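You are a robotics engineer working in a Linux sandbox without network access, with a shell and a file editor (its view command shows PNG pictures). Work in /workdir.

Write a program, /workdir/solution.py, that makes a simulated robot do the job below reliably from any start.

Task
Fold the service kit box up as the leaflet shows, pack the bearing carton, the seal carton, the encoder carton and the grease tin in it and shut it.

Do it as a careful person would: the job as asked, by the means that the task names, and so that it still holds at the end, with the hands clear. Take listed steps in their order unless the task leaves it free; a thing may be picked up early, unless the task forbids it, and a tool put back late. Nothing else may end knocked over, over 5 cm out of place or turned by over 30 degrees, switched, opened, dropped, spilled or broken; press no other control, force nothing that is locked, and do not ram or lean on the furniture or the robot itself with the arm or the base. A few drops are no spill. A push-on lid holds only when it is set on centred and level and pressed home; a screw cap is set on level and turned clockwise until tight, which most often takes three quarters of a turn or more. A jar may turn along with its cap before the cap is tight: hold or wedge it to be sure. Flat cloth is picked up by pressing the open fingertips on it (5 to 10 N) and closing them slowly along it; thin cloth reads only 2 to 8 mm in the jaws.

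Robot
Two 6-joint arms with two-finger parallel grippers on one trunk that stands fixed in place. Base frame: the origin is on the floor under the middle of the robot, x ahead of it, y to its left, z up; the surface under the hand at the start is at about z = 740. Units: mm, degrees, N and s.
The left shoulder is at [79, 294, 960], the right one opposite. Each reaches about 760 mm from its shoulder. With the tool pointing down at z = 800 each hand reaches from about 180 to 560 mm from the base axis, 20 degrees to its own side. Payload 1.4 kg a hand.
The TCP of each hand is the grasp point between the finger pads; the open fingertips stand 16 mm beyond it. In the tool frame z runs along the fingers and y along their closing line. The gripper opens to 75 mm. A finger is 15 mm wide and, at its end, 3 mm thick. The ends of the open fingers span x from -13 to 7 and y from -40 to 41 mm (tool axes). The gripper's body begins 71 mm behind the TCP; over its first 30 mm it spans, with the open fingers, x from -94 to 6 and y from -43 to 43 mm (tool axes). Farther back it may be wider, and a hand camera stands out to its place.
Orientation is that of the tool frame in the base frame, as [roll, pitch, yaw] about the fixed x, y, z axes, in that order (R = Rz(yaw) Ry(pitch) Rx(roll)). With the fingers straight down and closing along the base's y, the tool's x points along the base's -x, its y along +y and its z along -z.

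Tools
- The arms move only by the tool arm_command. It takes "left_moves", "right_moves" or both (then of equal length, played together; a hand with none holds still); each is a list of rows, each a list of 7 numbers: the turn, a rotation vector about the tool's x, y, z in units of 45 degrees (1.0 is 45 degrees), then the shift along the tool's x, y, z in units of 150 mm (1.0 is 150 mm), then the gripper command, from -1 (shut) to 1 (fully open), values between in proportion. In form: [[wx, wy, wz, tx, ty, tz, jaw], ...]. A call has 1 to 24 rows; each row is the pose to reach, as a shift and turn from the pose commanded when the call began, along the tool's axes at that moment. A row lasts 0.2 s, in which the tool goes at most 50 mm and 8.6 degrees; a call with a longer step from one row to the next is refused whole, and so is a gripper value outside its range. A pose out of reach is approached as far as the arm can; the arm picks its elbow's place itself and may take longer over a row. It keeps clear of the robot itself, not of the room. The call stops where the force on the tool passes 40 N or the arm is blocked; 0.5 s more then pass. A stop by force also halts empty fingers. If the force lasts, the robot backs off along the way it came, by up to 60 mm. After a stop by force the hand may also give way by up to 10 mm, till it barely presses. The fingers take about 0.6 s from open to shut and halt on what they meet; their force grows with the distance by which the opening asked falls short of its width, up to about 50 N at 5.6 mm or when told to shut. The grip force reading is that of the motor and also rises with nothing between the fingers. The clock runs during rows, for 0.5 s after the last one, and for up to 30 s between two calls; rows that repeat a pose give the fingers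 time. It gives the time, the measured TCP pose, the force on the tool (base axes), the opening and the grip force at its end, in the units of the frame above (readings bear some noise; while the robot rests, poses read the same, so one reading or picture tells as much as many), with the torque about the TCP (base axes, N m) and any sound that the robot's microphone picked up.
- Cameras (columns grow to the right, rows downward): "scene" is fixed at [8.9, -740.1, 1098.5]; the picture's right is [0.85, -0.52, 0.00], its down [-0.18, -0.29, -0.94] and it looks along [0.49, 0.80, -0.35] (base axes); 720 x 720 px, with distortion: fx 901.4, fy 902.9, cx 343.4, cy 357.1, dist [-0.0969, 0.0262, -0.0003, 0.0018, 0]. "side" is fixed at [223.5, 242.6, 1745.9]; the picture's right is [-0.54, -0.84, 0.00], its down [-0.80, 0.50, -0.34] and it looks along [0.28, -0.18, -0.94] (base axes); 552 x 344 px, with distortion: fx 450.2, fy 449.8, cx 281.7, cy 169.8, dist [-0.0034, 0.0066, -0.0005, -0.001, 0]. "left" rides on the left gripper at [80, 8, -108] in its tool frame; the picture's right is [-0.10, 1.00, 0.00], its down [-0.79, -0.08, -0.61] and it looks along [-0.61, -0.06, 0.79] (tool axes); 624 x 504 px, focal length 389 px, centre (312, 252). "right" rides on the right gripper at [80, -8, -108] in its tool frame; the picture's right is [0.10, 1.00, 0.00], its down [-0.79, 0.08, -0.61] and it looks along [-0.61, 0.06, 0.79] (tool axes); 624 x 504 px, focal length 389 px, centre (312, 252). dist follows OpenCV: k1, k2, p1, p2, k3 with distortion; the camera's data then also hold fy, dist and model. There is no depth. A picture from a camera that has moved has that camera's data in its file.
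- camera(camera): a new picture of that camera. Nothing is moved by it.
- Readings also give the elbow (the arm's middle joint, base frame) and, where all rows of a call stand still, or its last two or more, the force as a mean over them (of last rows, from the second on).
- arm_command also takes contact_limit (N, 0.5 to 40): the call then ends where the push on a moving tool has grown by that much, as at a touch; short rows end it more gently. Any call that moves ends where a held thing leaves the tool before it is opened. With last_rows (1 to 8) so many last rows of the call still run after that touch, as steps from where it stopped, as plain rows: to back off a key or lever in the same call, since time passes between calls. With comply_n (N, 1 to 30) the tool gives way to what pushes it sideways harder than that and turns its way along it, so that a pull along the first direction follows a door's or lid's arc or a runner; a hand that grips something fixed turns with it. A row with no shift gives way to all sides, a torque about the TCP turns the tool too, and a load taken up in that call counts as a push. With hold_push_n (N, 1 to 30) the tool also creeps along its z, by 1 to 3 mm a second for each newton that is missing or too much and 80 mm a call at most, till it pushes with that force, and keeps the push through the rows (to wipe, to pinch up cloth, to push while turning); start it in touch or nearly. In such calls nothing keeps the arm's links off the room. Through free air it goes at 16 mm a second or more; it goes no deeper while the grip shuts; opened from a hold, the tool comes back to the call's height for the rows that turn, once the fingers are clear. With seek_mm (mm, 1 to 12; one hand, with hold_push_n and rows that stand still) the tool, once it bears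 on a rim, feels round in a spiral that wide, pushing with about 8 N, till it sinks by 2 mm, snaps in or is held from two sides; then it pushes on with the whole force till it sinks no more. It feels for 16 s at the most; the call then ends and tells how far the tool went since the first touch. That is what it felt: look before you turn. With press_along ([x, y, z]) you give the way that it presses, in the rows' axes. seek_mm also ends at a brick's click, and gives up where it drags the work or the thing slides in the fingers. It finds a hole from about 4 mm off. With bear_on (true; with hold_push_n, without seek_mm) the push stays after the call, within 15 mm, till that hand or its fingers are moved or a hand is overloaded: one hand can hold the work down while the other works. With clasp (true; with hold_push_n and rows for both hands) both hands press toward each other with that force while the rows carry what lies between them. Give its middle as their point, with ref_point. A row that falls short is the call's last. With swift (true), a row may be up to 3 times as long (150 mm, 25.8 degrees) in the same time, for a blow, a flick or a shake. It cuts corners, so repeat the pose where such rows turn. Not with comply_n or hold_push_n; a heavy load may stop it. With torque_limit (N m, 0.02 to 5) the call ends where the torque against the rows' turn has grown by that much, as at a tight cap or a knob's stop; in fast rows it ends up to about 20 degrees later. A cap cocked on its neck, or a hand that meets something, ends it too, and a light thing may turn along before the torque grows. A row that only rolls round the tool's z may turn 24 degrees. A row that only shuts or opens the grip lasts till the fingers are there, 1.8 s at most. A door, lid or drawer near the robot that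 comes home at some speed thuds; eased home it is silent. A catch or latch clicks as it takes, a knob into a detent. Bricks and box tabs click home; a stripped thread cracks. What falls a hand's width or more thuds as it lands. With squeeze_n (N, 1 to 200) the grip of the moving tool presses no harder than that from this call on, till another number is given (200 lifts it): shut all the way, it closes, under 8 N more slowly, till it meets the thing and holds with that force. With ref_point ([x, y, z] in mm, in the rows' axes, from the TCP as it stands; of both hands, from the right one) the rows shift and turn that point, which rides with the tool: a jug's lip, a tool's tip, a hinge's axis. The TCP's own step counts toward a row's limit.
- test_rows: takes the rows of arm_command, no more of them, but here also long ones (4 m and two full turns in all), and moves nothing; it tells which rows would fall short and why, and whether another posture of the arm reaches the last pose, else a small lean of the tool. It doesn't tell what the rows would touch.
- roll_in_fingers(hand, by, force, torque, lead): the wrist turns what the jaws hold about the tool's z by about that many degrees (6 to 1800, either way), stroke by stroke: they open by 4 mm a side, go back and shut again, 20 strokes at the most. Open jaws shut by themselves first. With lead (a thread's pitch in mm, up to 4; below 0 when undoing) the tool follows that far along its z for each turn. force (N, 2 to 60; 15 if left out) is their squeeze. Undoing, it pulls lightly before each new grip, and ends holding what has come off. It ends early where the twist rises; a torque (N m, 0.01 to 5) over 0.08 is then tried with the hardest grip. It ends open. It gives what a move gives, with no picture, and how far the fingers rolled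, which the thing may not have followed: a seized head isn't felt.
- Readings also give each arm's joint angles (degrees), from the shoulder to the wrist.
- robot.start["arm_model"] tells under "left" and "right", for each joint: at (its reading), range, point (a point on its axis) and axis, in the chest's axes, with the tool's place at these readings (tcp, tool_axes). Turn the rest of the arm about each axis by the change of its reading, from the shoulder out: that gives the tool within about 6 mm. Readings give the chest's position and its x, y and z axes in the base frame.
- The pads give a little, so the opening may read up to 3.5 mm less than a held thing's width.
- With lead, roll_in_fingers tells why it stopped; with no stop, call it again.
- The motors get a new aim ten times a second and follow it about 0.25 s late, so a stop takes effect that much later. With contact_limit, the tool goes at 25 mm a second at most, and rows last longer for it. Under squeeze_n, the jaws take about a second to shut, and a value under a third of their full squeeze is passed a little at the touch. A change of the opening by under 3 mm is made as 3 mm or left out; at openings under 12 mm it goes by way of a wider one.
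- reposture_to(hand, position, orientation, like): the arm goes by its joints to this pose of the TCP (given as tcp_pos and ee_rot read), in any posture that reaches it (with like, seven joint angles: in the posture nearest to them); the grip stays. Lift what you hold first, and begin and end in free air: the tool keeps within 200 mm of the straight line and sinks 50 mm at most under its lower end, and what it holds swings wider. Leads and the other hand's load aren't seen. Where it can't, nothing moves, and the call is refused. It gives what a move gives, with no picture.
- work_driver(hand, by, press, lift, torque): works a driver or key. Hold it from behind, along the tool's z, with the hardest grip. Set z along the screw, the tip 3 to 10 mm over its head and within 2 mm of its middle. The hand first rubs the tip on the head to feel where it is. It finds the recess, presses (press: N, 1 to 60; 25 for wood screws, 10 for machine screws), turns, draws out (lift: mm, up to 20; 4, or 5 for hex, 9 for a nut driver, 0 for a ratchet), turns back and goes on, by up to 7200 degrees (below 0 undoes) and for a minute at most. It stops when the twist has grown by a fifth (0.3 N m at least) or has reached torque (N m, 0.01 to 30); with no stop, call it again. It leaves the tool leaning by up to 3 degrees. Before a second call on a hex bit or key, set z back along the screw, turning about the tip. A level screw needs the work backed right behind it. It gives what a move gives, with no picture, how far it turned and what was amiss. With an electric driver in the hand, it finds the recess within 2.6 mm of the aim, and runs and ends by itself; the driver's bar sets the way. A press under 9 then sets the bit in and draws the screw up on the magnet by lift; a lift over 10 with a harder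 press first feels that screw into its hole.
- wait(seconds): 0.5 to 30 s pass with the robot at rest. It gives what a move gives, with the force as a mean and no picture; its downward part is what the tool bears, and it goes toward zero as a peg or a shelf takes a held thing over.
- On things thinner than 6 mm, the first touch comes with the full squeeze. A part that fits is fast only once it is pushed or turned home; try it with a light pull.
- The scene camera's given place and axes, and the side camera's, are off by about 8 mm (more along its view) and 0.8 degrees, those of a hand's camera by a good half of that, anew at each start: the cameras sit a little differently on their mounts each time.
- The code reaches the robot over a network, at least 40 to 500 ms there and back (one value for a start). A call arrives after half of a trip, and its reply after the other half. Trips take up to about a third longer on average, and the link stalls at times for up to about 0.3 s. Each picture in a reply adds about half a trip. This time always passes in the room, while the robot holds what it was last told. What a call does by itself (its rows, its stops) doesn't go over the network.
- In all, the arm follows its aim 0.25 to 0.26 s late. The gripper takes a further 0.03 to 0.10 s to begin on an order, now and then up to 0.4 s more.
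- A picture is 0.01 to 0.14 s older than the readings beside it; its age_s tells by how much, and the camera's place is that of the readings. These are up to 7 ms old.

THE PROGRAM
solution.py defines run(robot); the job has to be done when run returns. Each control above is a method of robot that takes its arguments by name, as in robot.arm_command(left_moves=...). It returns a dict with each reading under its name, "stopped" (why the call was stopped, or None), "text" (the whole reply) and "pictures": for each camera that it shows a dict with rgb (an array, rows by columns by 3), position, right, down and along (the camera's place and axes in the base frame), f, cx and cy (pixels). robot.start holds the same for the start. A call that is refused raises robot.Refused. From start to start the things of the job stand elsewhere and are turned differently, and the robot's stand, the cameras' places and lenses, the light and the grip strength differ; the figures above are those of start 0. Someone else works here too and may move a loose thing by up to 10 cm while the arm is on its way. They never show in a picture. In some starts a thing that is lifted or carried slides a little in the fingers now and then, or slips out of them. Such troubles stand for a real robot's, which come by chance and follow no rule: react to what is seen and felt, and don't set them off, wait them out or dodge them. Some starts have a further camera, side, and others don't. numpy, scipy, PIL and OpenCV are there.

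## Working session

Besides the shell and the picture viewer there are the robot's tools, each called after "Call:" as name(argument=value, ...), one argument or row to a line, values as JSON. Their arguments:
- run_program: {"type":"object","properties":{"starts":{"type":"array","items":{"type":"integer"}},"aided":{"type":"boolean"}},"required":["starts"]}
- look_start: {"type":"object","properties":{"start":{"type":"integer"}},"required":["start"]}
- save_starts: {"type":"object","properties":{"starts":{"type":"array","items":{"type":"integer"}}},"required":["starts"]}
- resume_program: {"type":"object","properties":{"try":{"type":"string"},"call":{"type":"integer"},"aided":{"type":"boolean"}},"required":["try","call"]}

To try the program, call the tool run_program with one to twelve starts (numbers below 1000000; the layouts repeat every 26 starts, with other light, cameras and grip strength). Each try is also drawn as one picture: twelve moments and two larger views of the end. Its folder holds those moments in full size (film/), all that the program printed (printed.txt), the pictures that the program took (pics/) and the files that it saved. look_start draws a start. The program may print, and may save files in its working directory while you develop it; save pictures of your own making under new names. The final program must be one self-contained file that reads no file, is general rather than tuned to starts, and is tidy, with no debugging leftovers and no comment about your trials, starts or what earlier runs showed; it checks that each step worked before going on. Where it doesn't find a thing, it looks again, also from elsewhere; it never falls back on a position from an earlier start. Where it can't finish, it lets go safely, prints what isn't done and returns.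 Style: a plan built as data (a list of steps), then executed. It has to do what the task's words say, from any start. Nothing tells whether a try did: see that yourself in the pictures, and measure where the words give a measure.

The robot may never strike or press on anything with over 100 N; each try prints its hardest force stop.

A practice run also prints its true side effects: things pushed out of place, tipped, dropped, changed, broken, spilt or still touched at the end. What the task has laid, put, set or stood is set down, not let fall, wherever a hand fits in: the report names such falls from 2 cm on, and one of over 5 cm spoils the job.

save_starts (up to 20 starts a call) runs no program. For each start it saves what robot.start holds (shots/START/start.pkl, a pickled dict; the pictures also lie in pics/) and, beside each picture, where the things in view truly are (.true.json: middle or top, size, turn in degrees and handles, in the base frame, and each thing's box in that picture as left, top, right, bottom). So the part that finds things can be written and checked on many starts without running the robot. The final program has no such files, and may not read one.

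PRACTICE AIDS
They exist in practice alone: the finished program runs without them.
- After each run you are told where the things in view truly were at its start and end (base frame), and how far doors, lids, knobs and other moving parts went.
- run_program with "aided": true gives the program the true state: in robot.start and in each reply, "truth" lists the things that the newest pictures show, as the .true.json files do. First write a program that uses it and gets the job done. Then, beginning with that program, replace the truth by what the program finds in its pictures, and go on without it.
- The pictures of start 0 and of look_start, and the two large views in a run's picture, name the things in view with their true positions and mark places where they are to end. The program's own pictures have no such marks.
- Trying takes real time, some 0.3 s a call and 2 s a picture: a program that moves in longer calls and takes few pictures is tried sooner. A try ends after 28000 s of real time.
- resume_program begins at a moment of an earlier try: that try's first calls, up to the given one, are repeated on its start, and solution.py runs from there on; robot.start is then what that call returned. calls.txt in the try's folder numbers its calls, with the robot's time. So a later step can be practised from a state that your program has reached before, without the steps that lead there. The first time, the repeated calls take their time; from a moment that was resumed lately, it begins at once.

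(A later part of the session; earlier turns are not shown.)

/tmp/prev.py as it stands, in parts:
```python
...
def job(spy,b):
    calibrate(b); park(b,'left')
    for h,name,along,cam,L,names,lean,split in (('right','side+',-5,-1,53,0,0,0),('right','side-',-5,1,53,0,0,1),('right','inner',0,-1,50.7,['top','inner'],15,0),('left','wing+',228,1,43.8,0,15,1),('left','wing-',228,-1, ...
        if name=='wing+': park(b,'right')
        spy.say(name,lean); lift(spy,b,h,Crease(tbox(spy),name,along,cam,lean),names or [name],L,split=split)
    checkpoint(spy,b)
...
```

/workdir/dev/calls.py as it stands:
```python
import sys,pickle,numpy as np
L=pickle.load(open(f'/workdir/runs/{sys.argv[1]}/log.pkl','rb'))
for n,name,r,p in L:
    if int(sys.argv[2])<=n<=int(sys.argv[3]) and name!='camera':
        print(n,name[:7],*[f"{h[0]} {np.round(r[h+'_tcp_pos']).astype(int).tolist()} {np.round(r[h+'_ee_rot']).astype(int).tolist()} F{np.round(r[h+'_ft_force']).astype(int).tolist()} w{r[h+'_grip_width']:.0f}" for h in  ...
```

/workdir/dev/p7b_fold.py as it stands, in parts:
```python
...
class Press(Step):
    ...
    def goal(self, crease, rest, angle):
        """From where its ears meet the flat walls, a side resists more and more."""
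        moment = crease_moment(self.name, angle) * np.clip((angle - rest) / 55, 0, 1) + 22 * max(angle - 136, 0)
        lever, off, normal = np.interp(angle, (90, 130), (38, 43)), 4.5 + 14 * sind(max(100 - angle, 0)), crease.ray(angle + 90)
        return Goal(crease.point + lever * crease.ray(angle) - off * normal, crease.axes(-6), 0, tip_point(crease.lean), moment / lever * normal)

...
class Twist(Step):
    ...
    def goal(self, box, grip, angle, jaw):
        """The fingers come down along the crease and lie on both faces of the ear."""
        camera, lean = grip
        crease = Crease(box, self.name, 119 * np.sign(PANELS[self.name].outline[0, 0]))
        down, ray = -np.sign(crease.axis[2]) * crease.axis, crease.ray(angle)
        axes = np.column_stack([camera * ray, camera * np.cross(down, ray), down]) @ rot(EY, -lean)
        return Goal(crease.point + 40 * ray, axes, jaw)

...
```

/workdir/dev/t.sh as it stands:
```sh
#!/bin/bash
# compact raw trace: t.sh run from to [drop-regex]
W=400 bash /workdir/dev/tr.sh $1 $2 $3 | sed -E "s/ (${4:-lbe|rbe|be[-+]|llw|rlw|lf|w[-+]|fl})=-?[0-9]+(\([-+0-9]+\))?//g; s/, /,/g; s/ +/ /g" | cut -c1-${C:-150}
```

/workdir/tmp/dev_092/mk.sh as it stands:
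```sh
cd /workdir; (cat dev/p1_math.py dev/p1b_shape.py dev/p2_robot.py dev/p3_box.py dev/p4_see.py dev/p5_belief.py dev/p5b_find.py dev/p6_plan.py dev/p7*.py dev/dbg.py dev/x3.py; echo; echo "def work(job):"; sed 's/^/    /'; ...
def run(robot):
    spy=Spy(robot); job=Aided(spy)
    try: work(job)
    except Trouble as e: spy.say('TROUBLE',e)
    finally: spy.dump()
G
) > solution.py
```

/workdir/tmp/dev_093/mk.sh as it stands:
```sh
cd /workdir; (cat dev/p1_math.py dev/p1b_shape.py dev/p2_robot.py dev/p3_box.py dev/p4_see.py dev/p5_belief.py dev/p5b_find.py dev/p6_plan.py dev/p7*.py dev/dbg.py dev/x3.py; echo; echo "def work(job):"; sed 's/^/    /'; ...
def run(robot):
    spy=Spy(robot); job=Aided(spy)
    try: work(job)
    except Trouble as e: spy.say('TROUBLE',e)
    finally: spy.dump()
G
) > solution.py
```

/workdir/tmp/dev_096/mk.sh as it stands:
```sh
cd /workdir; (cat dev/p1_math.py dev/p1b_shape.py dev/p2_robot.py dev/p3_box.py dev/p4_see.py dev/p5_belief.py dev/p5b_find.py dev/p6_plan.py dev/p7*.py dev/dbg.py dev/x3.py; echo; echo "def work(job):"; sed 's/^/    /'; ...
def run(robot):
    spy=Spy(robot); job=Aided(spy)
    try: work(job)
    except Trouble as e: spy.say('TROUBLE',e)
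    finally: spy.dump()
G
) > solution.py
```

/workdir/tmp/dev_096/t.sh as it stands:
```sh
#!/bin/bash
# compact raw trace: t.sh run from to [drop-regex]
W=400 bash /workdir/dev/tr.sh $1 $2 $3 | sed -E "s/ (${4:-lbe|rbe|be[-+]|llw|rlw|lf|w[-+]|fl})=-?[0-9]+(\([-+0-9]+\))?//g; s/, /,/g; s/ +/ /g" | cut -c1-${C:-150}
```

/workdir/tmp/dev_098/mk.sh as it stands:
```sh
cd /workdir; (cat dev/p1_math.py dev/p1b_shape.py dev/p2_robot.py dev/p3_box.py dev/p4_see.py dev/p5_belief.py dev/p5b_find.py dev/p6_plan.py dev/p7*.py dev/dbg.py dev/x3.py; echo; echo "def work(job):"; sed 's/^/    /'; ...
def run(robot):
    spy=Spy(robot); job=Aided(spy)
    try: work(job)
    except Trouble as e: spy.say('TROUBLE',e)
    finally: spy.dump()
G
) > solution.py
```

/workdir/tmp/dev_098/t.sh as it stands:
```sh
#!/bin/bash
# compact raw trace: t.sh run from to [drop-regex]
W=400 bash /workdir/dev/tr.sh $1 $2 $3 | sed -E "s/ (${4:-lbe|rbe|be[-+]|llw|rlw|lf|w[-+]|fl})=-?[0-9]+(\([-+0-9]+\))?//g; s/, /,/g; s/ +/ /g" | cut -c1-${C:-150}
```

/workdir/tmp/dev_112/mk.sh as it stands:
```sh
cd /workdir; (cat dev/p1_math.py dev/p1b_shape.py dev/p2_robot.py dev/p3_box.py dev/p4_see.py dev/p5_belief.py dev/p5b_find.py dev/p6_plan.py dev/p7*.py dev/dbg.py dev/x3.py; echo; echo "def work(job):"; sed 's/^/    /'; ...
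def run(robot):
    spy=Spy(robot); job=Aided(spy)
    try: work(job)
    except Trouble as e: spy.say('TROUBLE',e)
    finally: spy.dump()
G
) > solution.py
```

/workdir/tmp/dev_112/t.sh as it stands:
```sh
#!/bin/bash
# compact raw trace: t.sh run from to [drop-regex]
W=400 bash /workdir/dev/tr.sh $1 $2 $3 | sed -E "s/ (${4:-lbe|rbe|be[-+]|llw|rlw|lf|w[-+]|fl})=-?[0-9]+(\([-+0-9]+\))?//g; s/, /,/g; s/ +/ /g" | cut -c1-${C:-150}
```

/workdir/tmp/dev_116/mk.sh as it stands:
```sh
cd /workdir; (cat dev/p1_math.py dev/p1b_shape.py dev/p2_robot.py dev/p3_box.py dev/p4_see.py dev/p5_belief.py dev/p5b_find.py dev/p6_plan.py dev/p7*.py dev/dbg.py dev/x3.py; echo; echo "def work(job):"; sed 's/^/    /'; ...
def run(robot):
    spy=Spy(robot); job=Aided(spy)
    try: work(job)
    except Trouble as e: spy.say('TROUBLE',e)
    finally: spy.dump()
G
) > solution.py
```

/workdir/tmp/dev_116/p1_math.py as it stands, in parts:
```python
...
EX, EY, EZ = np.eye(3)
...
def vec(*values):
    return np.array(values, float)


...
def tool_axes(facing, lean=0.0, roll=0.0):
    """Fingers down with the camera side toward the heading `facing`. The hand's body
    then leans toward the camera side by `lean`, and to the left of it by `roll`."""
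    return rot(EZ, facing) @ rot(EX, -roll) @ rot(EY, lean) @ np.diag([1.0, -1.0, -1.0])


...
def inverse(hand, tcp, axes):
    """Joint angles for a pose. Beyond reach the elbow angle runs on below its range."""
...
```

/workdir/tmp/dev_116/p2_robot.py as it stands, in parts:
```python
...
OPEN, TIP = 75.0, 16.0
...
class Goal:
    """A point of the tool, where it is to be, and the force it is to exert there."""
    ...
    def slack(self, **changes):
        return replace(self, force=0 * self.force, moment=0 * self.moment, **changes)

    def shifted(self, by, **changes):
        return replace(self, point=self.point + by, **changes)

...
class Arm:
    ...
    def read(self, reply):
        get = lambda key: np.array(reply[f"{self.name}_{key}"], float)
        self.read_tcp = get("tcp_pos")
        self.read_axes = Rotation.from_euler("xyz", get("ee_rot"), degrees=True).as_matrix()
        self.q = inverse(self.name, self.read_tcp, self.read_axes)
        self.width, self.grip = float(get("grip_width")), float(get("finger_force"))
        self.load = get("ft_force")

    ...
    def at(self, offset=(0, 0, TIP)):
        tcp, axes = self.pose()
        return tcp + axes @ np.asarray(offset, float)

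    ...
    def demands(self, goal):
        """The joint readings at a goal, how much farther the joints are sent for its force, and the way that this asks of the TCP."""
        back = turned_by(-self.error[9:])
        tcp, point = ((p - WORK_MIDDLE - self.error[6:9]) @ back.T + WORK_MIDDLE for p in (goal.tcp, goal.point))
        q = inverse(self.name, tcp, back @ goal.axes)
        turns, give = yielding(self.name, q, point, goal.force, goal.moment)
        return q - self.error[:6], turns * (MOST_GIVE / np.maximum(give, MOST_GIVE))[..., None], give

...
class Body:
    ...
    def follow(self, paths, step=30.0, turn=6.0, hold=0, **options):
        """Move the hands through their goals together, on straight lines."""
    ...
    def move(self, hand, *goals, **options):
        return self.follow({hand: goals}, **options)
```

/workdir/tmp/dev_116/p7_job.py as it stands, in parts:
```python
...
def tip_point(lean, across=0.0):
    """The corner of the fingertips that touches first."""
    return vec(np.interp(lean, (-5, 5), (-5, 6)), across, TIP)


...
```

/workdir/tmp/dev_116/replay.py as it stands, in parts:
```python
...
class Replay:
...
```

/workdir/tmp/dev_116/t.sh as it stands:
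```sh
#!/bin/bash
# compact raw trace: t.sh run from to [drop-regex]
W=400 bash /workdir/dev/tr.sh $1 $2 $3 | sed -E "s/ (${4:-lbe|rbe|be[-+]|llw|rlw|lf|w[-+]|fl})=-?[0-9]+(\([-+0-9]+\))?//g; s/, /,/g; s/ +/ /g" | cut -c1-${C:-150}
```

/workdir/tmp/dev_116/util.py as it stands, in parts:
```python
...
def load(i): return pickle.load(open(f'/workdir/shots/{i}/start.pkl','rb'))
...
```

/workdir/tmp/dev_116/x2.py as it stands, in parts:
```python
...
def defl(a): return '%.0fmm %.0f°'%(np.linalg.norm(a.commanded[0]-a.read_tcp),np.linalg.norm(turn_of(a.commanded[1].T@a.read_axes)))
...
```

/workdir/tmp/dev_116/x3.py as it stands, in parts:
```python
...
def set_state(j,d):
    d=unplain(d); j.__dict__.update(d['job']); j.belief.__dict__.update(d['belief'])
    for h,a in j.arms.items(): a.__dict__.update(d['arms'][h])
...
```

View /workdir/runs/116_start13/film.png

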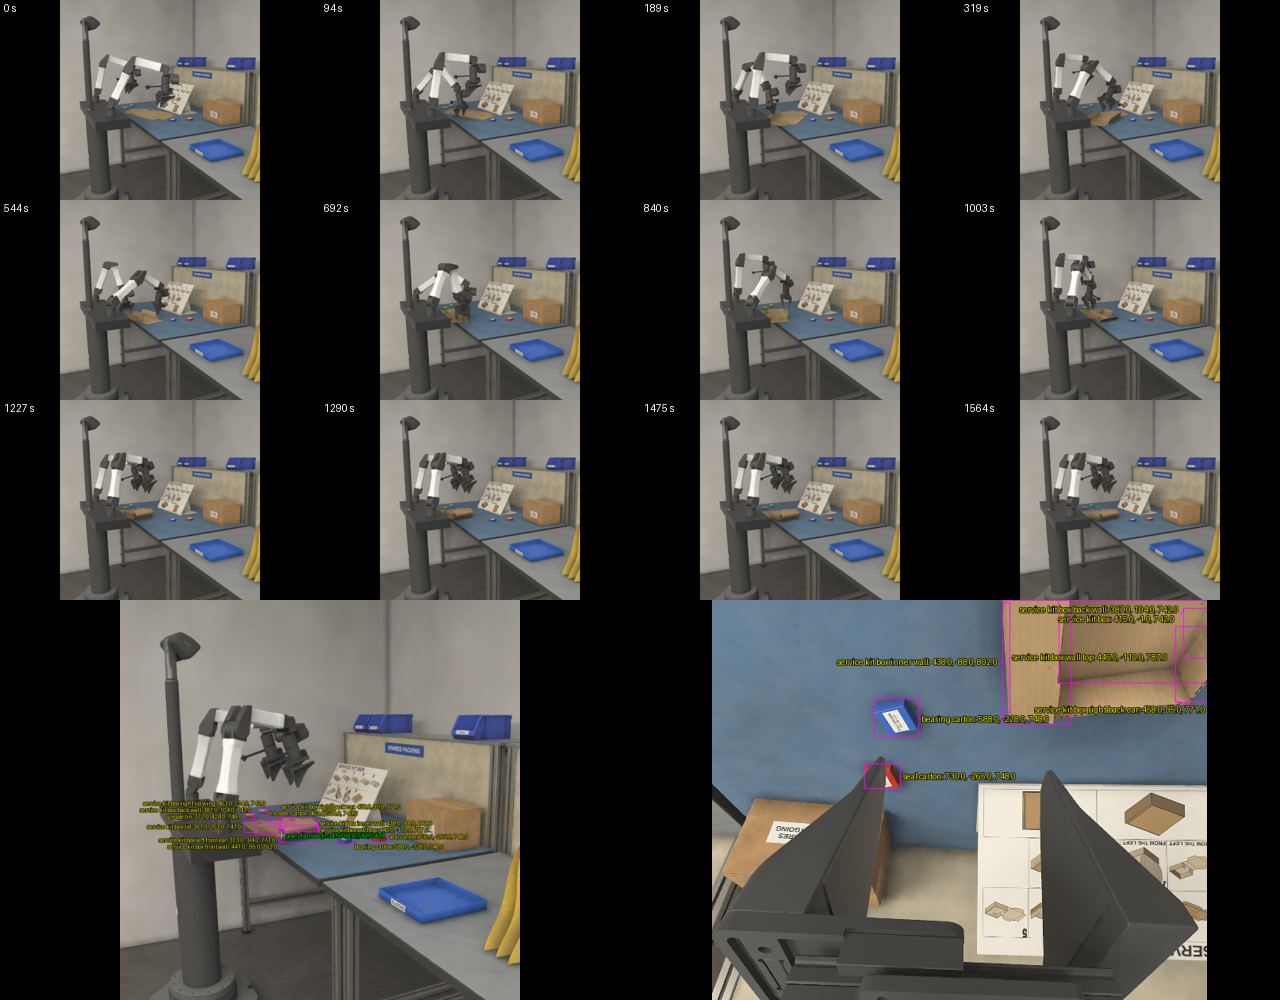

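```bash
cd /workdir; python3 - <<'E'
import pickle,numpy as np
def show(run,a,b,h):
    L=pickle.load(open(f'runs/{run}/log.pkl','rb'))
    for n,name,r,p in L:
        if a<=n<=b and name!='camera': print(n,r['time'],np.round(r[h+'_tcp_pos']).tolist(),r[h+'_ft_force'],r[h+'_wrist_torque'],r[h+'_joint angles'],[x for x in 'lr' if any(k.startswith(x) and 'allow' in k for k in r)],(r['stopped'] or '')[:60])
show('116_start13',470,478,'left'); print(); show('116_start13',508,514,'left'); print(); show('116_start14',408,416,'left')
E
```

```text
470 1120.9 [357.0, 88.0, 753.0] [-2.5, 2.2, 20.7] [-0.12, 0.09, -0.09] [34.2, 27.2, 0.0, 143.5, -31.8, 84.3, -11.1] ['l'] 
471 1124.3 [357.0, 88.0, 753.0] [-3.9, 2.3, 21.0] [-0.12, 0.04, -0.04] [34.2, 27.2, 0.0, 143.5, -31.9, 84.3, -11.1] ['r'] 
473 1126.5 [357.0, 88.0, 753.0] [-3.0, 2.9, 19.4] [-0.09, 0.04, -0.11] [34.2, 27.2, 0.0, 143.6, -31.9, 84.3, -11.0] ['r'] 
474 1127.4 [357.0, 88.0, 753.0] [-3.0, 2.5, 20.3] [-0.09, 0.03, -0.06] [34.2, 27.2, 0.0, 143.6, -31.9, 84.3, -11.0] ['r'] 
475 1128.3 [357.0, 88.0, 753.0] [-3.5, 1.7, 20.3] [-0.12, 0.04, 0.04] [34.2, 27.2, 0.0, 143.6, -31.9, 84.3, -11.0] ['r'] 
476 1130.0 [355.0, 89.0, 752.0] [0.9, -2.2, 11.7] [-0.11, 0.1, 0.02] [34.1, 27.3, 0.0, 144.8, -34.0, 84.2, -11.0] ['l', 'r'] 
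477 1131.1 [356.0, 89.0, 753.0] [1.7, -1.2, 11.8] [-0.12, 0.08, -0.01] [34.1, 27.3, 0.0, 144.8, -34.2, 84.1, -11.0] ['l', 'r'] 
478 1132.2 [356.0, 88.0, 754.0] [1.5, -0.7, 11.0] [-0.19, 0.1, -0.1] [34.2, 27.3, 0.0, 144.8, -34.5, 84.1, -10.9] ['l', 'r'] 

508 1203.1 [350.0, 103.0, 750.0] [-4.1, 4.6, 25.9] [-0.26, 0.1, -0.19] [32.5, 26.2, 0.0, 144.9, -29.8, 83.1, -13.0] ['l'] 
509 1206.3 [350.0, 102.0, 750.0] [-5.3, 5.7, 26.8] [-0.2, 0.09, -0.13] [32.7, 26.2, 0.0, 144.9, -29.9, 83.1, -12.9] ['r'] 
511 1208.4 [350.0, 102.0, 750.0] [-4.9, 4.5, 24.9] [-0.15, 0.05, -0.16] [32.7, 26.2, 0.0, 144.9, -30.0, 83.0, -12.9] ['r'] 
512 1209.3 [350.0, 102.0, 750.0] [-4.1, 3.3, 25.8] [-0.21, 0.1, -0.12] [32.7, 26.2, 0.0, 144.9, -30.0, 83.0, -12.9] ['r'] 
513 1210.2 [350.0, 102.0, 750.0] [-3.9, 4.0, 25.8] [-0.13, 0.06, -0.11] [32.7, 26.2, 0.0, 144.9, -30.0, 83.0, -12.9] ['r'] 
514 1212.3 [359.0, 95.0, 761.0] [1.7, 0.1, -0.6] [-0.03, -0.11, -0.05] [32.5, 25.6, 0.0, 147.2, -37.5, 82.5, -12.6] ['l', 'r'] stopped in row 4 (left hand): the arm was blocked (hand on s

410 900.9 [364.0, 102.0, 749.0] [-3.5, 3.1, 23.5] [-0.19, 0.07, -0.26] [25.5, 29.1, 0.0, 137.1, -19.1, 66.2, -29.1] ['l'] 
411 904.4 [364.0, 102.0, 749.0] [-3.4, 4.0, 23.8] [-0.12, -0.09, -0.1] [25.4, 29.2, 0.0, 137.1, -19.1, 66.0, -29.1] ['r'] 
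415 908.5 [364.0, 102.0, 749.0] [-4.3, 2.2, 24.6] [-0.14, -0.12, -0.13] [25.4, 29.2, 0.0, 137.1, -19.2, 65.9, -29.0] ['r'] 
416 909.4 [364.0, 102.0, 749.0] [-4.3, 3.1, 23.2] [-0.16, -0.14, -0.17] [25.4, 29.2, 0.0, 137.2, -19.3, 65.9, -29.0] ['r'] 
```

```bash
cd /workdir; cat > tmp/b2.txt <<'E'
L,R=job.arms['left'],job.arms['right']
def say(t): job.spy.say(t,L.load.round(1),defl(L),L.at().round(),job.body.reply['time'])
up=Goal(vec(370,90,790),tool_axes(-50,43),OPEN,tip_point(43))
job.move('left',up); 
for w in (21,26):
    down=replace(up,point=vec(370,90,743),force=-w*EZ)
    job.move('left',down.slack(),down,step=20); say('pin %d'%w)
    job.move('left',down); say('same')
    job.move('left',down.shifted(3*EX)); say('shifted')
    r=R.goal
    job.move('right',r.shifted(20*EZ)); say('right moved')
    job.move('left',down); say('same')
    job.follow({'left':[down],'right':[r]}); say('both')
    job.follow({'left':[down.shifted(3*EX)],'right':[r.shifted(20*EZ)]}); say('both shifted')
    job.spy.wait(seconds=8); job.move('right',r); say('waited')
    job.move('left',down); say('same')
    job.follow({'left':[down.shifted(3*EX)],'right':[r.shifted(20*EZ)]}); say('both shifted')
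    job.move('right',r.shifted(0*EZ,jaw=40));job.move('right',r); say('jaws')
    job.follow({'left':[down],'right':[r.shifted(20*EZ)]}); say('both')
    job.move('left',up); job.move('right',r); say('up')
E
bash dev/mk.sh < tmp/b2.txt; python3 -c "import solution"
```

```text
(no output)
```

Call:
run_program(
  starts=[13],
  aided=true,
)

```text
start 13: the program ran to its end; ended at 54 s after 33 calls; force stops 0; side effects: none; picture: runs/117_start13/film.png
truly, at the start (base frame, mm): service kit box middle [534.0, 48.0, 741.0], turned 25.0 degrees; bearing carton middle [588.0, -228.0, 748.0], turned -158.0 degrees; service kit box inside top [533.0, 50.0, 743.0], turned 25.0 degrees; seal carton middle [730.0, -265.0, 748.0], turned -167.0 degrees; encoder carton middle [463.0, 500.0, 749.0], turned -108.0 degrees; grease tin middle [372.0, 420.0, 749.0], turned -127.0 degrees; service kit box left lid wing middle [347.0, 199.0, 741.0], turned to 0.0 degrees (shut 90.0, open 0.0); service kit box left back ear middle [382.0, 97.0, 741.0], turned to 0.0 degrees (shut 90.0, open 0.0); service kit box lid middle [446.0, 241.0, 741.0], turned to 0.0 degrees (shut 90.0, open 0.0); service kit box lid flap middle [405.0, 330.0, 741.0], turned to 0.0 degrees (shut 90.0, open 0.0); service kit box back wall middle [489.0, 147.0, 741.0], turned to -0.0 degrees (shut 90.0, open 0.0); service kit box left side middle [426.0, -1.0, 741.0], turned to 0.0 degrees (shut 90.0, open 0.0); service kit box right lid wing middle [542.0, 288.0, 741.0], turned to 0.0 degrees (shut 90.0, open 0.0); service kit box right back ear middle [596.0, 195.0, 741.0], turned to 0.0 degrees (shut 90.0, open 0.0); service kit box right side middle [641.0, 97.0, 741.0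], turned to 0.0 degrees (shut 90.0, open 0.0); service kit box left front ear middle [471.0, -99.0, 741.0], turned to -0.0 degrees (shut 90.0, open 0.0)
truly, at the end (base frame, mm): service kit box middle [533.0, 48.0, 741.0], turned 25.0 degrees; bearing carton middle [588.0, -228.0, 748.0], turned -158.0 degrees; service kit box inside top [533.0, 50.0, 743.0], turned 25.0 degrees; seal carton middle [730.0, -265.0, 748.0], turned -167.0 degrees; encoder carton middle [463.0, 500.0, 749.0], turned -108.0 degrees; grease tin middle [372.0, 420.0, 749.0], turned -127.0 degrees; service kit box left side middle [426.0, -1.0, 742.0], turned to 0.0 degrees (shut 90.0, open 0.0); service kit box left back ear middle [381.0, 97.0, 742.0], turned to 0.1 degrees (shut 90.0, open 0.0); service kit box back wall middle [488.0, 147.0, 742.0], turned to 0.1 degrees (shut 90.0, open 0.0); service kit box left front ear middle [471.0, -98.0, 742.0], turned to 0.0 degrees (shut 90.0, open 0.0); service kit box left lid wing middle [346.0, 199.0, 742.0], turned to 0.0 degrees (shut 90.0, open 0.0); service kit box front wall middle [578.0, -50.0, 742.0], turned to 0.0 degrees (shut 90.0, open 0.0); service kit box lid middle [446.0, 241.0, 742.0], turned to -0.1 degrees (shut 90.0, open 0.0); service kit box wall top middle [591.0, -77.0, 742.0], turned to -0.0 degrees (shut 90.0, open 0.0); service kit box inner wall middle [603.0, -104.0, 742.0], turned to -0.0 degrees (shut 90.0, open 0.0); service kit box right side middle [641.0, 98.0, 741.0], turned to -0.0 degrees (shut 90.0, open 0.0)
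truly, parts that move: service kit box left lid wing turns from 90 (shut) to 0 (open) degrees: 0 at the start, 0 to 0 on the way, 0 at the end; service kit box left back ear turns from 90 (shut) to 0 (open) degrees: 0 at the start, 0 to 0.1 on the way, 0.1 at the end; service kit box lid turns from 90 (shut) to 0 (open) degrees: 0 at the start, -0.1 to 0 on the way, -0.1 at the end; service kit box lid flap turns from 90 (shut) to 0 (open) degrees: 0 at the start, 0 to 0 on the way, 0 at the end; service kit box back wall turns from 90 (shut) to 0 (open) degrees: -0 at the start, -0 to 0.1 on the way, 0.1 at the end; service kit box left side turns from 90 (shut) to 0 (open) degrees: 0 at the start, 0 to 0 on the way, 0 at the end; service kit box right lid wing turns from 90 (shut) to 0 (open) degrees: 0 at the start, 0 to 0 on the way, 0 at the end; service kit box right back ear turns from 90 (shut) to 0 (open) degrees: 0 at the start, 0 to 0 on the way, 0 at the end
```

```bash
cd /workdir; cat runs/117_start13/trace.txt
```

```text
2 pin 21 [ 5.  -2.6 22. ] 79mm 11° [383.  40. 756.] 7.1
3 same [ 1.9 -1.1 22.7] 79mm 11° [384.  40. 756.] 8.0
4 shifted [-0.1  0.8 23.7] 79mm 10° [385.  41. 756.] 8.9
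5 right moved [ 0.4  0.1 23.2] 79mm 10° [385.  41. 756.] 9.8
6 same [ 8.9 -5.  23.1] 80mm 11° [384.  40. 756.] 10.7
7 both [ 3.5 -1.7 22.9] 80mm 11° [384.  40. 756.] 11.6
8 both shifted [ 0.2  0.4 22.6] 79mm 10° [384.  40. 756.] 12.5
10 waited [ 1.6 -1.2 22.8] 79mm 10° [384.  40. 756.] 22.1
11 same [ 5.8 -3.  23.5] 80mm 11° [384.  40. 756.] 22.9
12 both shifted [ 0.7  1.9 22.8] 79mm 10° [384.  40. 756.] 23.8
14 jaws [ 1.6 -0.4 22.3] 79mm 10° [384.  40. 756.] 26.3
15 both [ 7.1 -3.6 22.6] 79mm 11° [384.  40. 756.] 27.2
17 up [ 1.9 -1.3 -1.1] 7mm 1° [388.  39. 760.] 29.5
18 pin 26 [ 9.2 -4.1 27.2] 90mm 13° [384.  40. 755.] 31.7
19 same [ 5.2 -1.9 26.2] 90mm 13° [383.  40. 755.] 32.6
20 shifted [ 0.1 -0.4 25.8] 90mm 12° [384.  40. 755.] 33.6
21 right moved [ 2.7 -0.4 25.5] 90mm 12° [384.  40. 755.] 34.5
22 same [ 3.3 -1.6 25. ] 91mm 12° [383.  40. 756.] 35.4
23 both [ 5.1 -0.7 26.6] 91mm 12° [383.  40. 756.] 36.2
24 both shifted [ 0.5  1.2 26.2] 89mm 11° [384.  40. 755.] 37.1
26 waited [ 1.8  0.6 26.2] 90mm 11° [384.  40. 756.] 46.7
27 same [ 2.4 -0.5 26. ] 90mm 13° [383.  40. 755.] 47.7
28 both shifted [ 1.4  0.5 26. ] 90mm 11° [384.  40. 756.] 48.5
30 jaws [ 1.9  0.4 27. ] 90mm 11° [384.  40. 756.] 51.0
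31 both [ 6.3 -2.5 25.9] 91mm 12° [383.  40. 756.] 51.9
33 up [ 2.2 -1.  -1.4] 7mm 1° [388.  39. 760.] 54.3
```

```bash
cd /workdir; bash dev/mk.sh < tmp/full.txt; cat dev/replay.py; cat > tmp/t9.py <<'E'
exec(open('/workdir/dev/replay.py').read())
import glob
R=Replay('116_start13'); print(sorted(int(f.split('_')[-1][:-4]) for f in glob.glob(R.dir+'/look_4[67]*.pkl')))
d,cams,kw,T,n1=pickle.load(open(f'{R.dir}/look_471.pkl','rb')); j=R.job(); set_state(j,d); a=j.arms['left']
print(a.goal, a.commanded[0], a.read_tcp, a.at(a.goal.offset)); print(inverse('left',*a.commanded).round(1), a.q.round(1), a.demands(a.goal))
E
python3 tmp/t9.py
```

```text
"""Offline replay of a try's pictures."""
import sys,glob,pickle,os,time,cv2,numpy as np
sys.path.insert(0,'/workdir/dev')
for f in ['p1_math','p1b_shape','p2_robot','p3_box','p4_see','p5_belief','p5b_find','p6_plan']+sorted(os.path.basename(p)[:-3] for p in glob.glob('/workdir/dev/p7*.py'))+['dbg','x3']: exec(compile(open(f'/workdir/dev/{f}.py').read(),f,'exec'))
import util
np.set_printoptions(precision=1,suppress=True,linewidth=190)
class Replay:
    Refused=ValueError
    def __init__(s,run):
        s.dir=glob.glob(f'/workdir/runs/{run}')[0]; s.log={e[0]:e for e in pickle.load(open(s.dir+'/log.pkl','rb'))}; s.n=min(s.log)-1
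        files=sorted((f for f in glob.glob(s.dir+'/pics/*.png') if not os.path.basename(f).startswith('000_')),key=lambda f:int(os.path.basename(f).split('_')[0]))
        cams=[n for n,e in s.log.items() if e[1]=='camera']; s.files=dict(zip(cams[::-1],files[::-1]))
        i=int(s.dir.split('start')[1].split('_')[0]); s.start=util.load(i%26); s.start['truth']=list(util.truth(i%26).values())
        for c in list(s.start['pictures']):
            if os.path.exists(f'{s.dir}/pics/000_{c}.png'): s.start['pictures'][c]=util.loadpic(f'{s.dir}/pics/000_{c}.png')
    def pic(s,n):
        c,p=next(iter(s.log[n][3].items())); assert c in s.files[n]; return c,dict(p,rgb=cv2.imread(s.files[n])[...,::-1].copy())
    def arm_command(s,**k): s.n+=1; return s.log[s.n][2]
    def camera(s,camera):
        n=s.n+1
        if n in s.log and s.log[n][1]=='camera' and camera in s.log[n][3]: s.n=n
        else:
            n=[m for m in s.files if camera in s.log[m][3] and abs(m-s.n)<=4 and all(s.log[j][1]=='camera' for j in range(min(m,s.n),max(m,s.n)+1))]
            if not n: raise Trouble('no such picture: '+camera)
            n=n[0]
        return dict(s.log[n][2],pictures=dict([s.pic(n)]))
    def job(s):
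        os.chdir('/workdir/tmp'); spy=Spy(s); j=Job(spy); j.spy=spy; return j
def overlay(v,box,colour=(255,0,255),im=None):
    if im is None: im=picture_of(v)
    panels,places,pixel,normal,_=edge_lines(v,box); ok=box.first_hit(v.camera.position,placed(box,panels,places)-v.camera.position)>.99
    for p in pixel[ok]: cv2.circle(im,tuple((p*8).astype(int)),7,colour,-1,cv2.LINE_AA,3)
    return im
_init=View.__init__
def _keep(s,name,picture,casts): _init(s,name,picture,casts); s.raw=picture['rgb']
View.__init__=_keep
def picture_of(v):
    c=v.given; im=np.ascontiguousarray(v.raw).copy()
    return cv2.undistort(im,np.array([[c.focal[0],0,c.centre[0]],[0,c.focal[1],c.centre[1]],[0,0,1]]),c.distortion) if c.distortion.any() else im
def crop(v,box,im,size=(624,504)):
    if v.name in HANDS: return im
    p=v.camera.project(box.outline()); c=(p.min(0)+p.max(0))/2; z=min(size/(np.ptp(p,axis=0)+30)); return cv2.warpAffine(im,np.array([[z,0,size[0]/2-z*c[0]],[0,z,size[1]/2-z*c[1]]]),size)
from snaps import sheet
[47, 464, 468, 471]
Goal(point=array([356.3,  80.4, 743. ]), axes=array([[-0.5,  0.7,  0.5],
       [ 0.5,  0.7, -0.5],
       [-0.7,  0. , -0.7]]), jaw=75.0, offset=array([ 6.,  0., 16.]), force=array([ -0.,  -0., -21.]), moment=array([0., 0., 0.])) [299.  133.  704.8] [357.2  88.1 753.3] [350.3  85.8 737.1]
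[-34.3  32.1 145.5 -22.3   4.1  11. ] [-34.2  27.2 143.5 -31.9   5.7  11. ] (array([-34.3,  26.7, 142. , -30.3,   5.9,  10.9]), array([ 0. ,  5.4,  3.6,  8. , -1.8,  0.1]), np.float64(99.48614488436644))
```

```bash
cd /workdir; C=210 bash dev/t.sh 116_start6 711 770 | sed -E 's/ (ls|rs|lfe|rfe|s[-+]|fe[-+]|fr|to|in)=[0-9]+(\([-+0-9]+\))?//g'; python3 dev/calls.py 116_start6 734 748; C=210 bash dev/t.sh 116_start7 660 716 | sed -E 's/ (ls|rs|lfe|rfe|s[-+]|fe[-+]|fr|to|in|fw|wt|iw)=[0-9]+(\([-+0-9]+\))?//g'
```

```text
711 look r fl [[-1,0,0]] [(112,0),(268,0)] box 387,-81,176 d(-12,-1,-0.3) 
711 CHECKPOINT 711
711 == peel back [('right',[(-25,1,30),55],0.4),('left',(-48,-1,30),0.3)]
713 look l [[0,-3,0]] [(287,4)] box 387,-83,175 d(-12,-3,-0.9) 
721 look r [[6,2,-1]] [(112,1)] box 387,-81,176 d(-12,-2,0.1) 
733 look rl ba,li [[-4,0,0],[3,-1,0]] [(119,0),(235,0),(403,2)] box 387,-81,175 d(-12,-2,0.0) ba=17 
733 CHECKPOINT 733
733 == raise back [('right',(-30,1,25),1.5),('left',(-48,1,42),0.4)]
735 look l [[-1,0,0]] [(102,10)] box 386,-81,175 d(-13,-2,-0.2) ba=17 
745 look r [[11,-35,0]] [(0,34),(209,38),(533,6)] box 401,-117,173 d(-15,8,0.2) ba=16(+3) 
745 TROUBLE raise back the box is not where it was
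748 ! left hand out of reach,approached as far as the arm can: row 15 (row 15: joint 4 at its end (1 is at the shoulder); short by 18.0 mm and 5.0 degrees)
758 look sslr ba,li [[-20,81,0],[-36,78,-1]] [(438,0),(466,3),(50,0),(131,0)] box 381,-34,170 d(-12,-0,0.1) ba=11 
758 TROUBLE raise back it is out of reach
770 look sslr ba,li [[0,0,0],[0,0,0]] [(440,0),(469,4),(50,0),(131,0)] box 381,-34,170 d(-12,0,0.1) ba=11 
770 TROUBLE raise back it is out of reach
734 arm_com l [315, 17, 832] [178, 44, 84] F[4, -1, 0] w44 r [369, -348, 907] [-177, 32, 178] F[1, 1, -1] w36 
736 arm_com l [311, 3, 822] [178, 45, 84] F[-3, 2, 2] w44 r [369, -348, 907] [-177, 32, 178] F[0, 0, -1] w36 
737 arm_com l [311, 3, 821] [177, 45, 84] F[-3, 2, 2] w44 r [369, -348, 907] [-177, 32, 178] F[1, 1, 0] w36 
738 arm_com l [311, 4, 820] [177, 45, 84] F[-1, 0, 4] w44 r [369, -348, 907] [-177, 32, 178] F[0, 0, -1] w36 
739 arm_com l [326, -38, 818] [170, 50, 78] F[-2, 5, 10] w44 r [369, -348, 907] [-177, 32, 178] F[0, 0, -1] w36 
740 arm_com l [325, -45, 819] [169, 51, 76] F[0, 2, 7] w0 r [369, -348, 907] [-177, 32, 178] F[1, 0, 0] w36 
741 arm_com l [324, -43, 815] [170, 50, 77] F[-1, 2, 18] w0 r [369, -348, 907] [-177, 32, 178] F[1, 0, 0] w36 
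742 arm_com l [324, -44, 815] [170, 50, 77] F[-1, 1, 18] w0 r [379, -438, 778] [110, 10, 152] F[-2, 3, 2] w0 
746 arm_com l [301, 26, 837] [-177, 36, 89] F[0, 1, -2] w40 r [380, -439, 777] [110, 11, 152] F[0, -1, -2] w0 
747 arm_com l [301, 26, 837] [-177, 36, 89] F[0, 1, -1] w40 r [361, -476, 840] [110, 12, 151] F[-2, 1, -1] w40 
748 arm_com l [325, 306, 1016] [166, -2, -177] F[-5, 1, -3] w40 r [361, -476, 840] [110, 12, 151] F[1, -1, 0] w40 
660 at w9.3 out (-32,8) in (-42,2) ph31 w12 S24 [2,3,11] 46mm 11° | [0,0,0] @507,0,151
661 at w9.3 out (-32,9) in (-42,3) ph31 w11 S22 [0,2,11] 47mm 11° | [0,-1,0] @507,0,151
664 look r w+ [[5,-2,0]] [(284,2),(417,0)] box 501,-0,151 d(-6,-0,-0.1) 
664 CHECKPOINT 664
664 CHECKPOINT 664
664 CHECKPOINT 664
664 == peel back [('right',[(-25,1,30),42],2.5),('left',(40,-1,15),0.1)]
666 look l [[4,0,-1]] [(180,0)] box 502,-2,150 d(-5,-2,-0.7) 
673 look r [[1,4,0]] [(92,1)] box 504,1,150 d(-4,-2,-0.6) 
684 look rl ba,li [[-2,0,0],[-1,2,-1]] [(94,0),(151,0),(453,1)] box 503,2,150 d(-5,-1,0.4) ba=1 li=13(-6) 
684 CHECKPOINT 684
684 == raise back [('right',(-30,1,10),1.6),('left',(40,-1,15),0.1)]
686 look l [[1,1,0]] [(92,0)] box 504,2,150 d(-4,-1,0.1) ba=1 li=13(-5) 
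696 look r [[-3,0,0]] [(0,53),(482,0),(470,0)] box 502,3,150 d(-8,-4,-0.1) ba=1 li=13(-5) 
699 slope 30 [ 0. -0. 0.] [ 0. -0. -4.] bw=10 l=24 @510,7,150
700 slope 50 [1. 0. 1.] [-1. -1. -3.] bw=16 l=41 @510,7,150
701 slope 70 [1. 0. 1.] [-2. -2. -1.] bw=18 l=68 @510,7,150
702 slope 88 [ 0. -0. -3.] [-1. -2. 1.] bw=18 l=90 @510,7,150
703 slope 104 [2. 9. 3.] [-9. -8. 3.] bw=17 l=89 @523,21,154
709 look rl ba,li [[18,17,0],[2,14,0]] [(0,0),(82,3),(237,0),(547,0)] box 515,16,153 d(-6,-2,-0.5) ba=3(+6) li=39(-9) 
709 CHECKPOINT 709
713 == pack bearing carton [('right',[180,40,(44.0)],0.0),('right',[90,40],2.9)]
716 look r [[0,0,0]] [(0,0)] box 515,16,153 d(-6,-2,-0.5) ba=2(+7) li=39(-9) 
```

```bash
cd /workdir; cat dev/p5_belief.py; cat tmp/t5.py
```

```text
# ------------------------------------------------------------------ belief
# One Kalman filter holds the errors of the arms and cameras, the box's place and its folds.

BLOCK = {"left": np.s_[0:18], "right": np.s_[18:36], "scene": np.s_[36:42], "side": np.s_[42:48],
         "blur": np.s_[48:54], "place": np.s_[54:57], "folds": np.s_[57:57 + len(PANELS)]}
FOLD = {name: 57 + k for k, name in enumerate(PANELS)}
ARM_DOUBT = vec(1, 1.5, 1.5, 2.5, 2.5, 2, 6, 6, 5, 0.7, 0.9, 0.4, 3.5, 3.5, 4.5, 0.4, 0.4, 0.4)
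CAMERA_DOUBT = vec(6, 6, 9, 0.6, 0.6, 0.6)
PICTURE_DOUBT = vec(0.3, 0.3, 0.3, 0.1, 0.1, 0.1)
DRIFT = vec(0.05, 0.08, 0.08, 0.15, 0.15, 0.1)  # what the error model leaves out, for 30 degrees that a joint has gone
FINGER_APEX = np.array([[4.1, -39.5, TIP], [4.1, 39.5, TIP]])


def carried_by():
    """For each pair of panels, whether the first turns with the second's crease."""
    names = list(PANELS)
    table = np.zeros((len(names), len(names)))
    for k, name in enumerate(names):
        while name != "floor":
            table[k, names.index(name)] = 1
            name = PANELS[name].parent
    return table


CARRIED_BY = carried_by()


def family(*names):
    """Panels and all that hang on them."""
    return [n for n, row in zip(PANELS, CARRIED_BY) if row[np.isin(list(PANELS), names)].any()]


def named(folds):
    """The creases in a table of ranges. Those that share a key are folded alike."""
    return [str(name) for key in folds for name in np.ravel(key)]


def edges_of(names):
    return np.isin(list(PANELS), names)[EDGE_PANEL]


class Belief:
    def __init__(self, body):
        self.body, self.casts, self.mounts, self.seen_at, self.fast = body, {}, {}, {}, ()
        self.x = np.zeros(BLOCK["folds"].stop)
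        self.cov = np.diag(np.r_[ARM_DOUBT, ARM_DOUBT, CAMERA_DOUBT, CAMERA_DOUBT, PICTURE_DOUBT,
                                 30, 30, 10, np.full(len(PANELS), 0.2)] ** 2)
        for h, arm in body.arms.items():
            c = Camera.of(body.robot.start["pictures"][h])
            self.mounts[h] = arm.read_axes.T @ (c.position - arm.read_tcp), arm.read_axes.T @ c.axes
            self.seen_at[h] = arm.q

    @property
    def box(self):
        return self.box_of(self.x)

    @staticmethod
    def box_of(x):
        return Box(x[54:56].copy(), x[56], dict(zip(PANELS, x[BLOCK["folds"]])))

    def assume(self, index, value, doubt):
        self.x[index] = value
        self.cov[index, :] = self.cov[:, index] = 0
        index = np.arange(len(self.x))[index]
        self.cov[index, index] = np.square(doubt)

    def expect_place(self, box, doubt):
        self.assume(BLOCK["place"], (*box.centre, box.yaw), (doubt, doubt, doubt / 3))

    def loosen(self, index, doubt):
        index = np.arange(len(self.x))[index]
        self.cov[index, index] += np.square(doubt)

    def view(self, name, picture=None):
        view = View(name, picture or self.body.picture(name), self.casts)
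        if name in HANDS:
            place, axes = self.mounts[name]
            tool = view.given.axes @ axes.T
            view.q = inverse(name, view.given.position - tool @ place, tool)
            way = np.sqrt(np.abs(view.q - self.seen_at[name]) / 30)
            self.loosen(BLOCK[name], np.r_[way * DRIFT, np.zeros(12)])
            self.seen_at[name] = view.q
            if self.body.arms[name].width > OPEN - 1:
                self.learn_mount(view)
        view.camera = self.camera(view, self.x)
        return view

    def camera(self, view, x):
        error, camera = x[BLOCK[view.name]], view.given
        if view.name in HANDS:
            (tcp, tool), (place, axes) = true_pose(view.name, view.q, error), self.mounts[view.name]
            camera = replace(camera, position=tcp + tool @ place, axes=tool @ axes)
        return camera.moved(error[-6:])

    def learn_mount(self, view):
        """Place a hand's camera by where it sees the open fingertips."""
        place, axes = self.mounts[view.name]
        camera = replace(view.given, position=place, axes=axes)
        found = fingertips(view, camera.project(FINGER_APEX))
        if found is None:
            return
        mount = np.arange(len(self.x))[BLOCK[view.name]][-6:]
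        tips = lambda change: camera.moved(change).project(FINGER_APEX).ravel()
        slope = np.zeros((4, len(self.x)))
        slope[:, mount] = np.transpose([tips(self.x[mount] + e) - tips(self.x[mount]) for e in np.eye(6)])
        gain = self.cov @ slope.T @ np.linalg.inv(slope @ self.cov @ slope.T + 1.5 ** 2 * np.eye(4))
        self.x = self.x + gain @ (found.ravel() - tips(self.x[mount]))
        self.cov = self.cov - gain @ slope @ self.cov

    def slopes(self, view, x, panels, places, normals):
        """Pixels of points on the box, and how they move along their normals with the state."""
        box, steady = self.box_of(x), self.camera(view, x)
        camera, points = steady.moved(x[BLOCK["blur"]]), placed(box, panels, places)
        pixels = camera.project(points)
        local = np.column_stack([normals * camera.focal, -(normals * (pixels - camera.centre)).sum(1)])
        pull = local @ camera.axes.T / np.maximum(camera.depth(points), 10)[:, None]
        about = lambda centre: np.radians(np.cross(points - centre, pull))
        by_camera = -np.hstack([pull, about(camera.position)])
        slope = np.zeros((len(points), len(x)))
        for k in range(len(x))[BLOCK[view.name]]:
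            other = self.camera(view, x + 0.01 * (np.arange(len(x)) == k))
            slope[:, k] = by_camera @ np.r_[other.position - steady.position, turn_of(other.axes @ steady.axes.T)] / 0.01
        slope[:, BLOCK["blur"]] = np.hstack([by_camera[:, :3] @ camera.axes, by_camera[:, 3:] @ camera.axes])
        slope[:, BLOCK["place"]] = np.column_stack([pull[:, :2], about(box.at(0, 0))[:, 2]])
        for k, (name, (r, t)) in enumerate(list(box.frames().items())[1:]):
            slope[:, FOLD[name]] = about(r @ PANELS[name].pivot + t) @ r @ PANELS[name].axis * CARRIED_BY[panels, k]
        return pixels, slope

    def fit(self, view, reaches=(24, 16, 10, 6, 4, 3), without=(), seeming=None):
        """Draw the model onto a picture's edges, beginning where the box seems to lie if that is given."""
        self.assume(BLOCK["blur"], 0, PICTURE_DOUBT)
        prior, x = np.linalg.inv(self.cov), self.x.copy()
        information, chosen = prior, ~edges_of(without)
        for reach in (8,) * bool(seeming) + reaches:
            view.camera = self.camera(view, x).moved(x[BLOCK["blur"]])
            panels, places, found, normals = outline(view, seeming) if seeming else match_outline(view, self.box_of(x), reach, chosen)
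            if len(found) < 8:
                break
            for _ in range(2):
                pixels, slope = self.slopes(view, x, panels, places, normals)
                miss, scale = ((pixels - found) * normals).sum(1), max(0.7, reach / 4)
                weight = 1 / (scale ** 2 + (0 * miss if seeming else miss ** 2)) / 4
                information = prior + slope.T @ (slope * weight[:, None])
                x = x - np.linalg.solve(information, slope.T @ (weight * miss) + prior @ (x - self.x))
            seeming = None
        self.x, self.cov = x, np.linalg.inv(information)
        view.camera = self.camera(view, x).moved(x[BLOCK["blur"]])

    def seeming_place(self, views, span, turn):
        """Where in the neighbourhood of its last place the box's shape fits the card in the pictures best."""
        box, sights = self.box, [(view, view.evidence("card")) for view in views]
        for span, turn, cell, step in ((span, turn, 5, 4), (15, 4, 2, 1)):
            centre, yaw, _ = locate(sights, box.solids(), box.centre, box.yaw + np.arange(-turn, turn + 1, step), span, cell)
            box = replace(box, centre=centre, yaw=yaw)
        return box

    def refresh(self, views):
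        for view in views:
            view.camera = self.camera(view, self.x)
        for hand, arm in self.body.arms.items():
            arm.error = self.x[BLOCK[hand]][:12].copy()

    def misfit(self, views):
        """The share of the model's outline that the pictures speak against."""
        right, wrong = np.sum([agreement(view, self.box) for view in views], 0)
        return wrong / (right + wrong + 15)

    def search(self, views, places, span, turn):
        """Find the box anew around one of several places. Returns the misfit."""
        x, cov, results = self.x, self.cov, []
        for place in places:
            self.x, self.cov = x.copy(), cov.copy()
            self.expect_place(place, 25)
            self.refresh(views)
            self.expect_place(self.seeming_place(views, span, turn), 25)
            for view in views:
                self.refresh([view])
                self.fit(view, (16, 10, 6, 4, 3), seeming=self.seeming_place([view], 110, 8))
            self.refresh(views)
            results.append((self.misfit(views), self.x, self.cov))
        misfit, self.x, self.cov = min(results, key=lambda result: result[0])
        self.refresh(views)
        return misfit

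    def scan(self, views, folds):
        """Try each crease's angles through its range, and take those that explain the pictures best."""
        names, counts = named(folds), [np.size(key) for key in folds]
        trials = [np.repeat(t, counts) for t in product(*(np.arange(low, high + 1.0, 2.5 * len(folds)) for low, high in folds.values()))]
        boxes = [self.box.folded(dict(zip(names, trial))) for trial in trials]
        best = trials[np.argmax(sum(likeness(view, boxes, edges_of(family(*names))) for view in views))]
        self.assume([FOLD[name] for name in names], best, 2.0 * len(folds))

    def recheck(self, views, names):
        """See whether any of the creases has been unfolded."""
        for name in names:
            angles = self.box.angles[name] - np.r_[0, np.arange(30, self.box.angles[name] + 12, 10)]
            scores = sum(likeness(view, [self.box.folded({name: a}) for a in angles], edges_of(family(name))) for view in views)
            if scores.max() > scores[0] + 40:
                self.assume([FOLD[name]], angles[scores.argmax()], 6.0)

    def follow(self, views, folds, moved):
        """Bring the belief up to date with new pictures. Returns the misfit."""
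        self.loosen(BLOCK["place"], (moved, moved, moved / 3))
        self.loosen(BLOCK["folds"], 0.3 * (self.x[BLOCK["folds"]] > 5) * ~np.isin(list(PANELS), self.fast))
        if folds:
            for view in views:
                self.fit(view, without=family(*named(folds)))
            self.refresh(views)
            self.scan(views, folds)
        for view in views:
            self.fit(view, (8, 5, 3) if folds else (24, 16, 10, 6, 4, 3))
        self.refresh(views)
        return self.misfit(views)
exec(open('/workdir/dev/replay.py').read())
def show(run,ns,out,cols=3,w=520):
    R=Replay(run); ims=[]
    for n in ns:
        k=max(int(f.split('_')[-1][:-4]) for f in glob.glob(R.dir+'/look_*.pkl') if int(f.split('_')[-1][:-4])<n)
        d,cams,kw,T,n1=pickle.load(open(f'{R.dir}/look_{k}.pkl','rb')); j=R.job(); set_state(j,d); R.n=k
        vs=[j.belief.view(c) for c in dict.fromkeys(cams+('scene',)*bool(kw.get('folds')))]
        pre=[overlay(v,j.box,(0,0,255)) for v in vs]
        m=j.belief.follow(vs,kw.get('folds') or {},2)
        print(n,cams,kw,m,[agreement(v,j.box) for v in vs])
        ims+=[crop(v,j.box,overlay(v,j.box,im=p)) for v,p in zip(vs,pre)]
    sheet(ims,out,cols,w)
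if __name__=='__main__':
    show(sys.argv[1],[int(a) for a in sys.argv[2:]],'/workdir/tmp/o.png')
```

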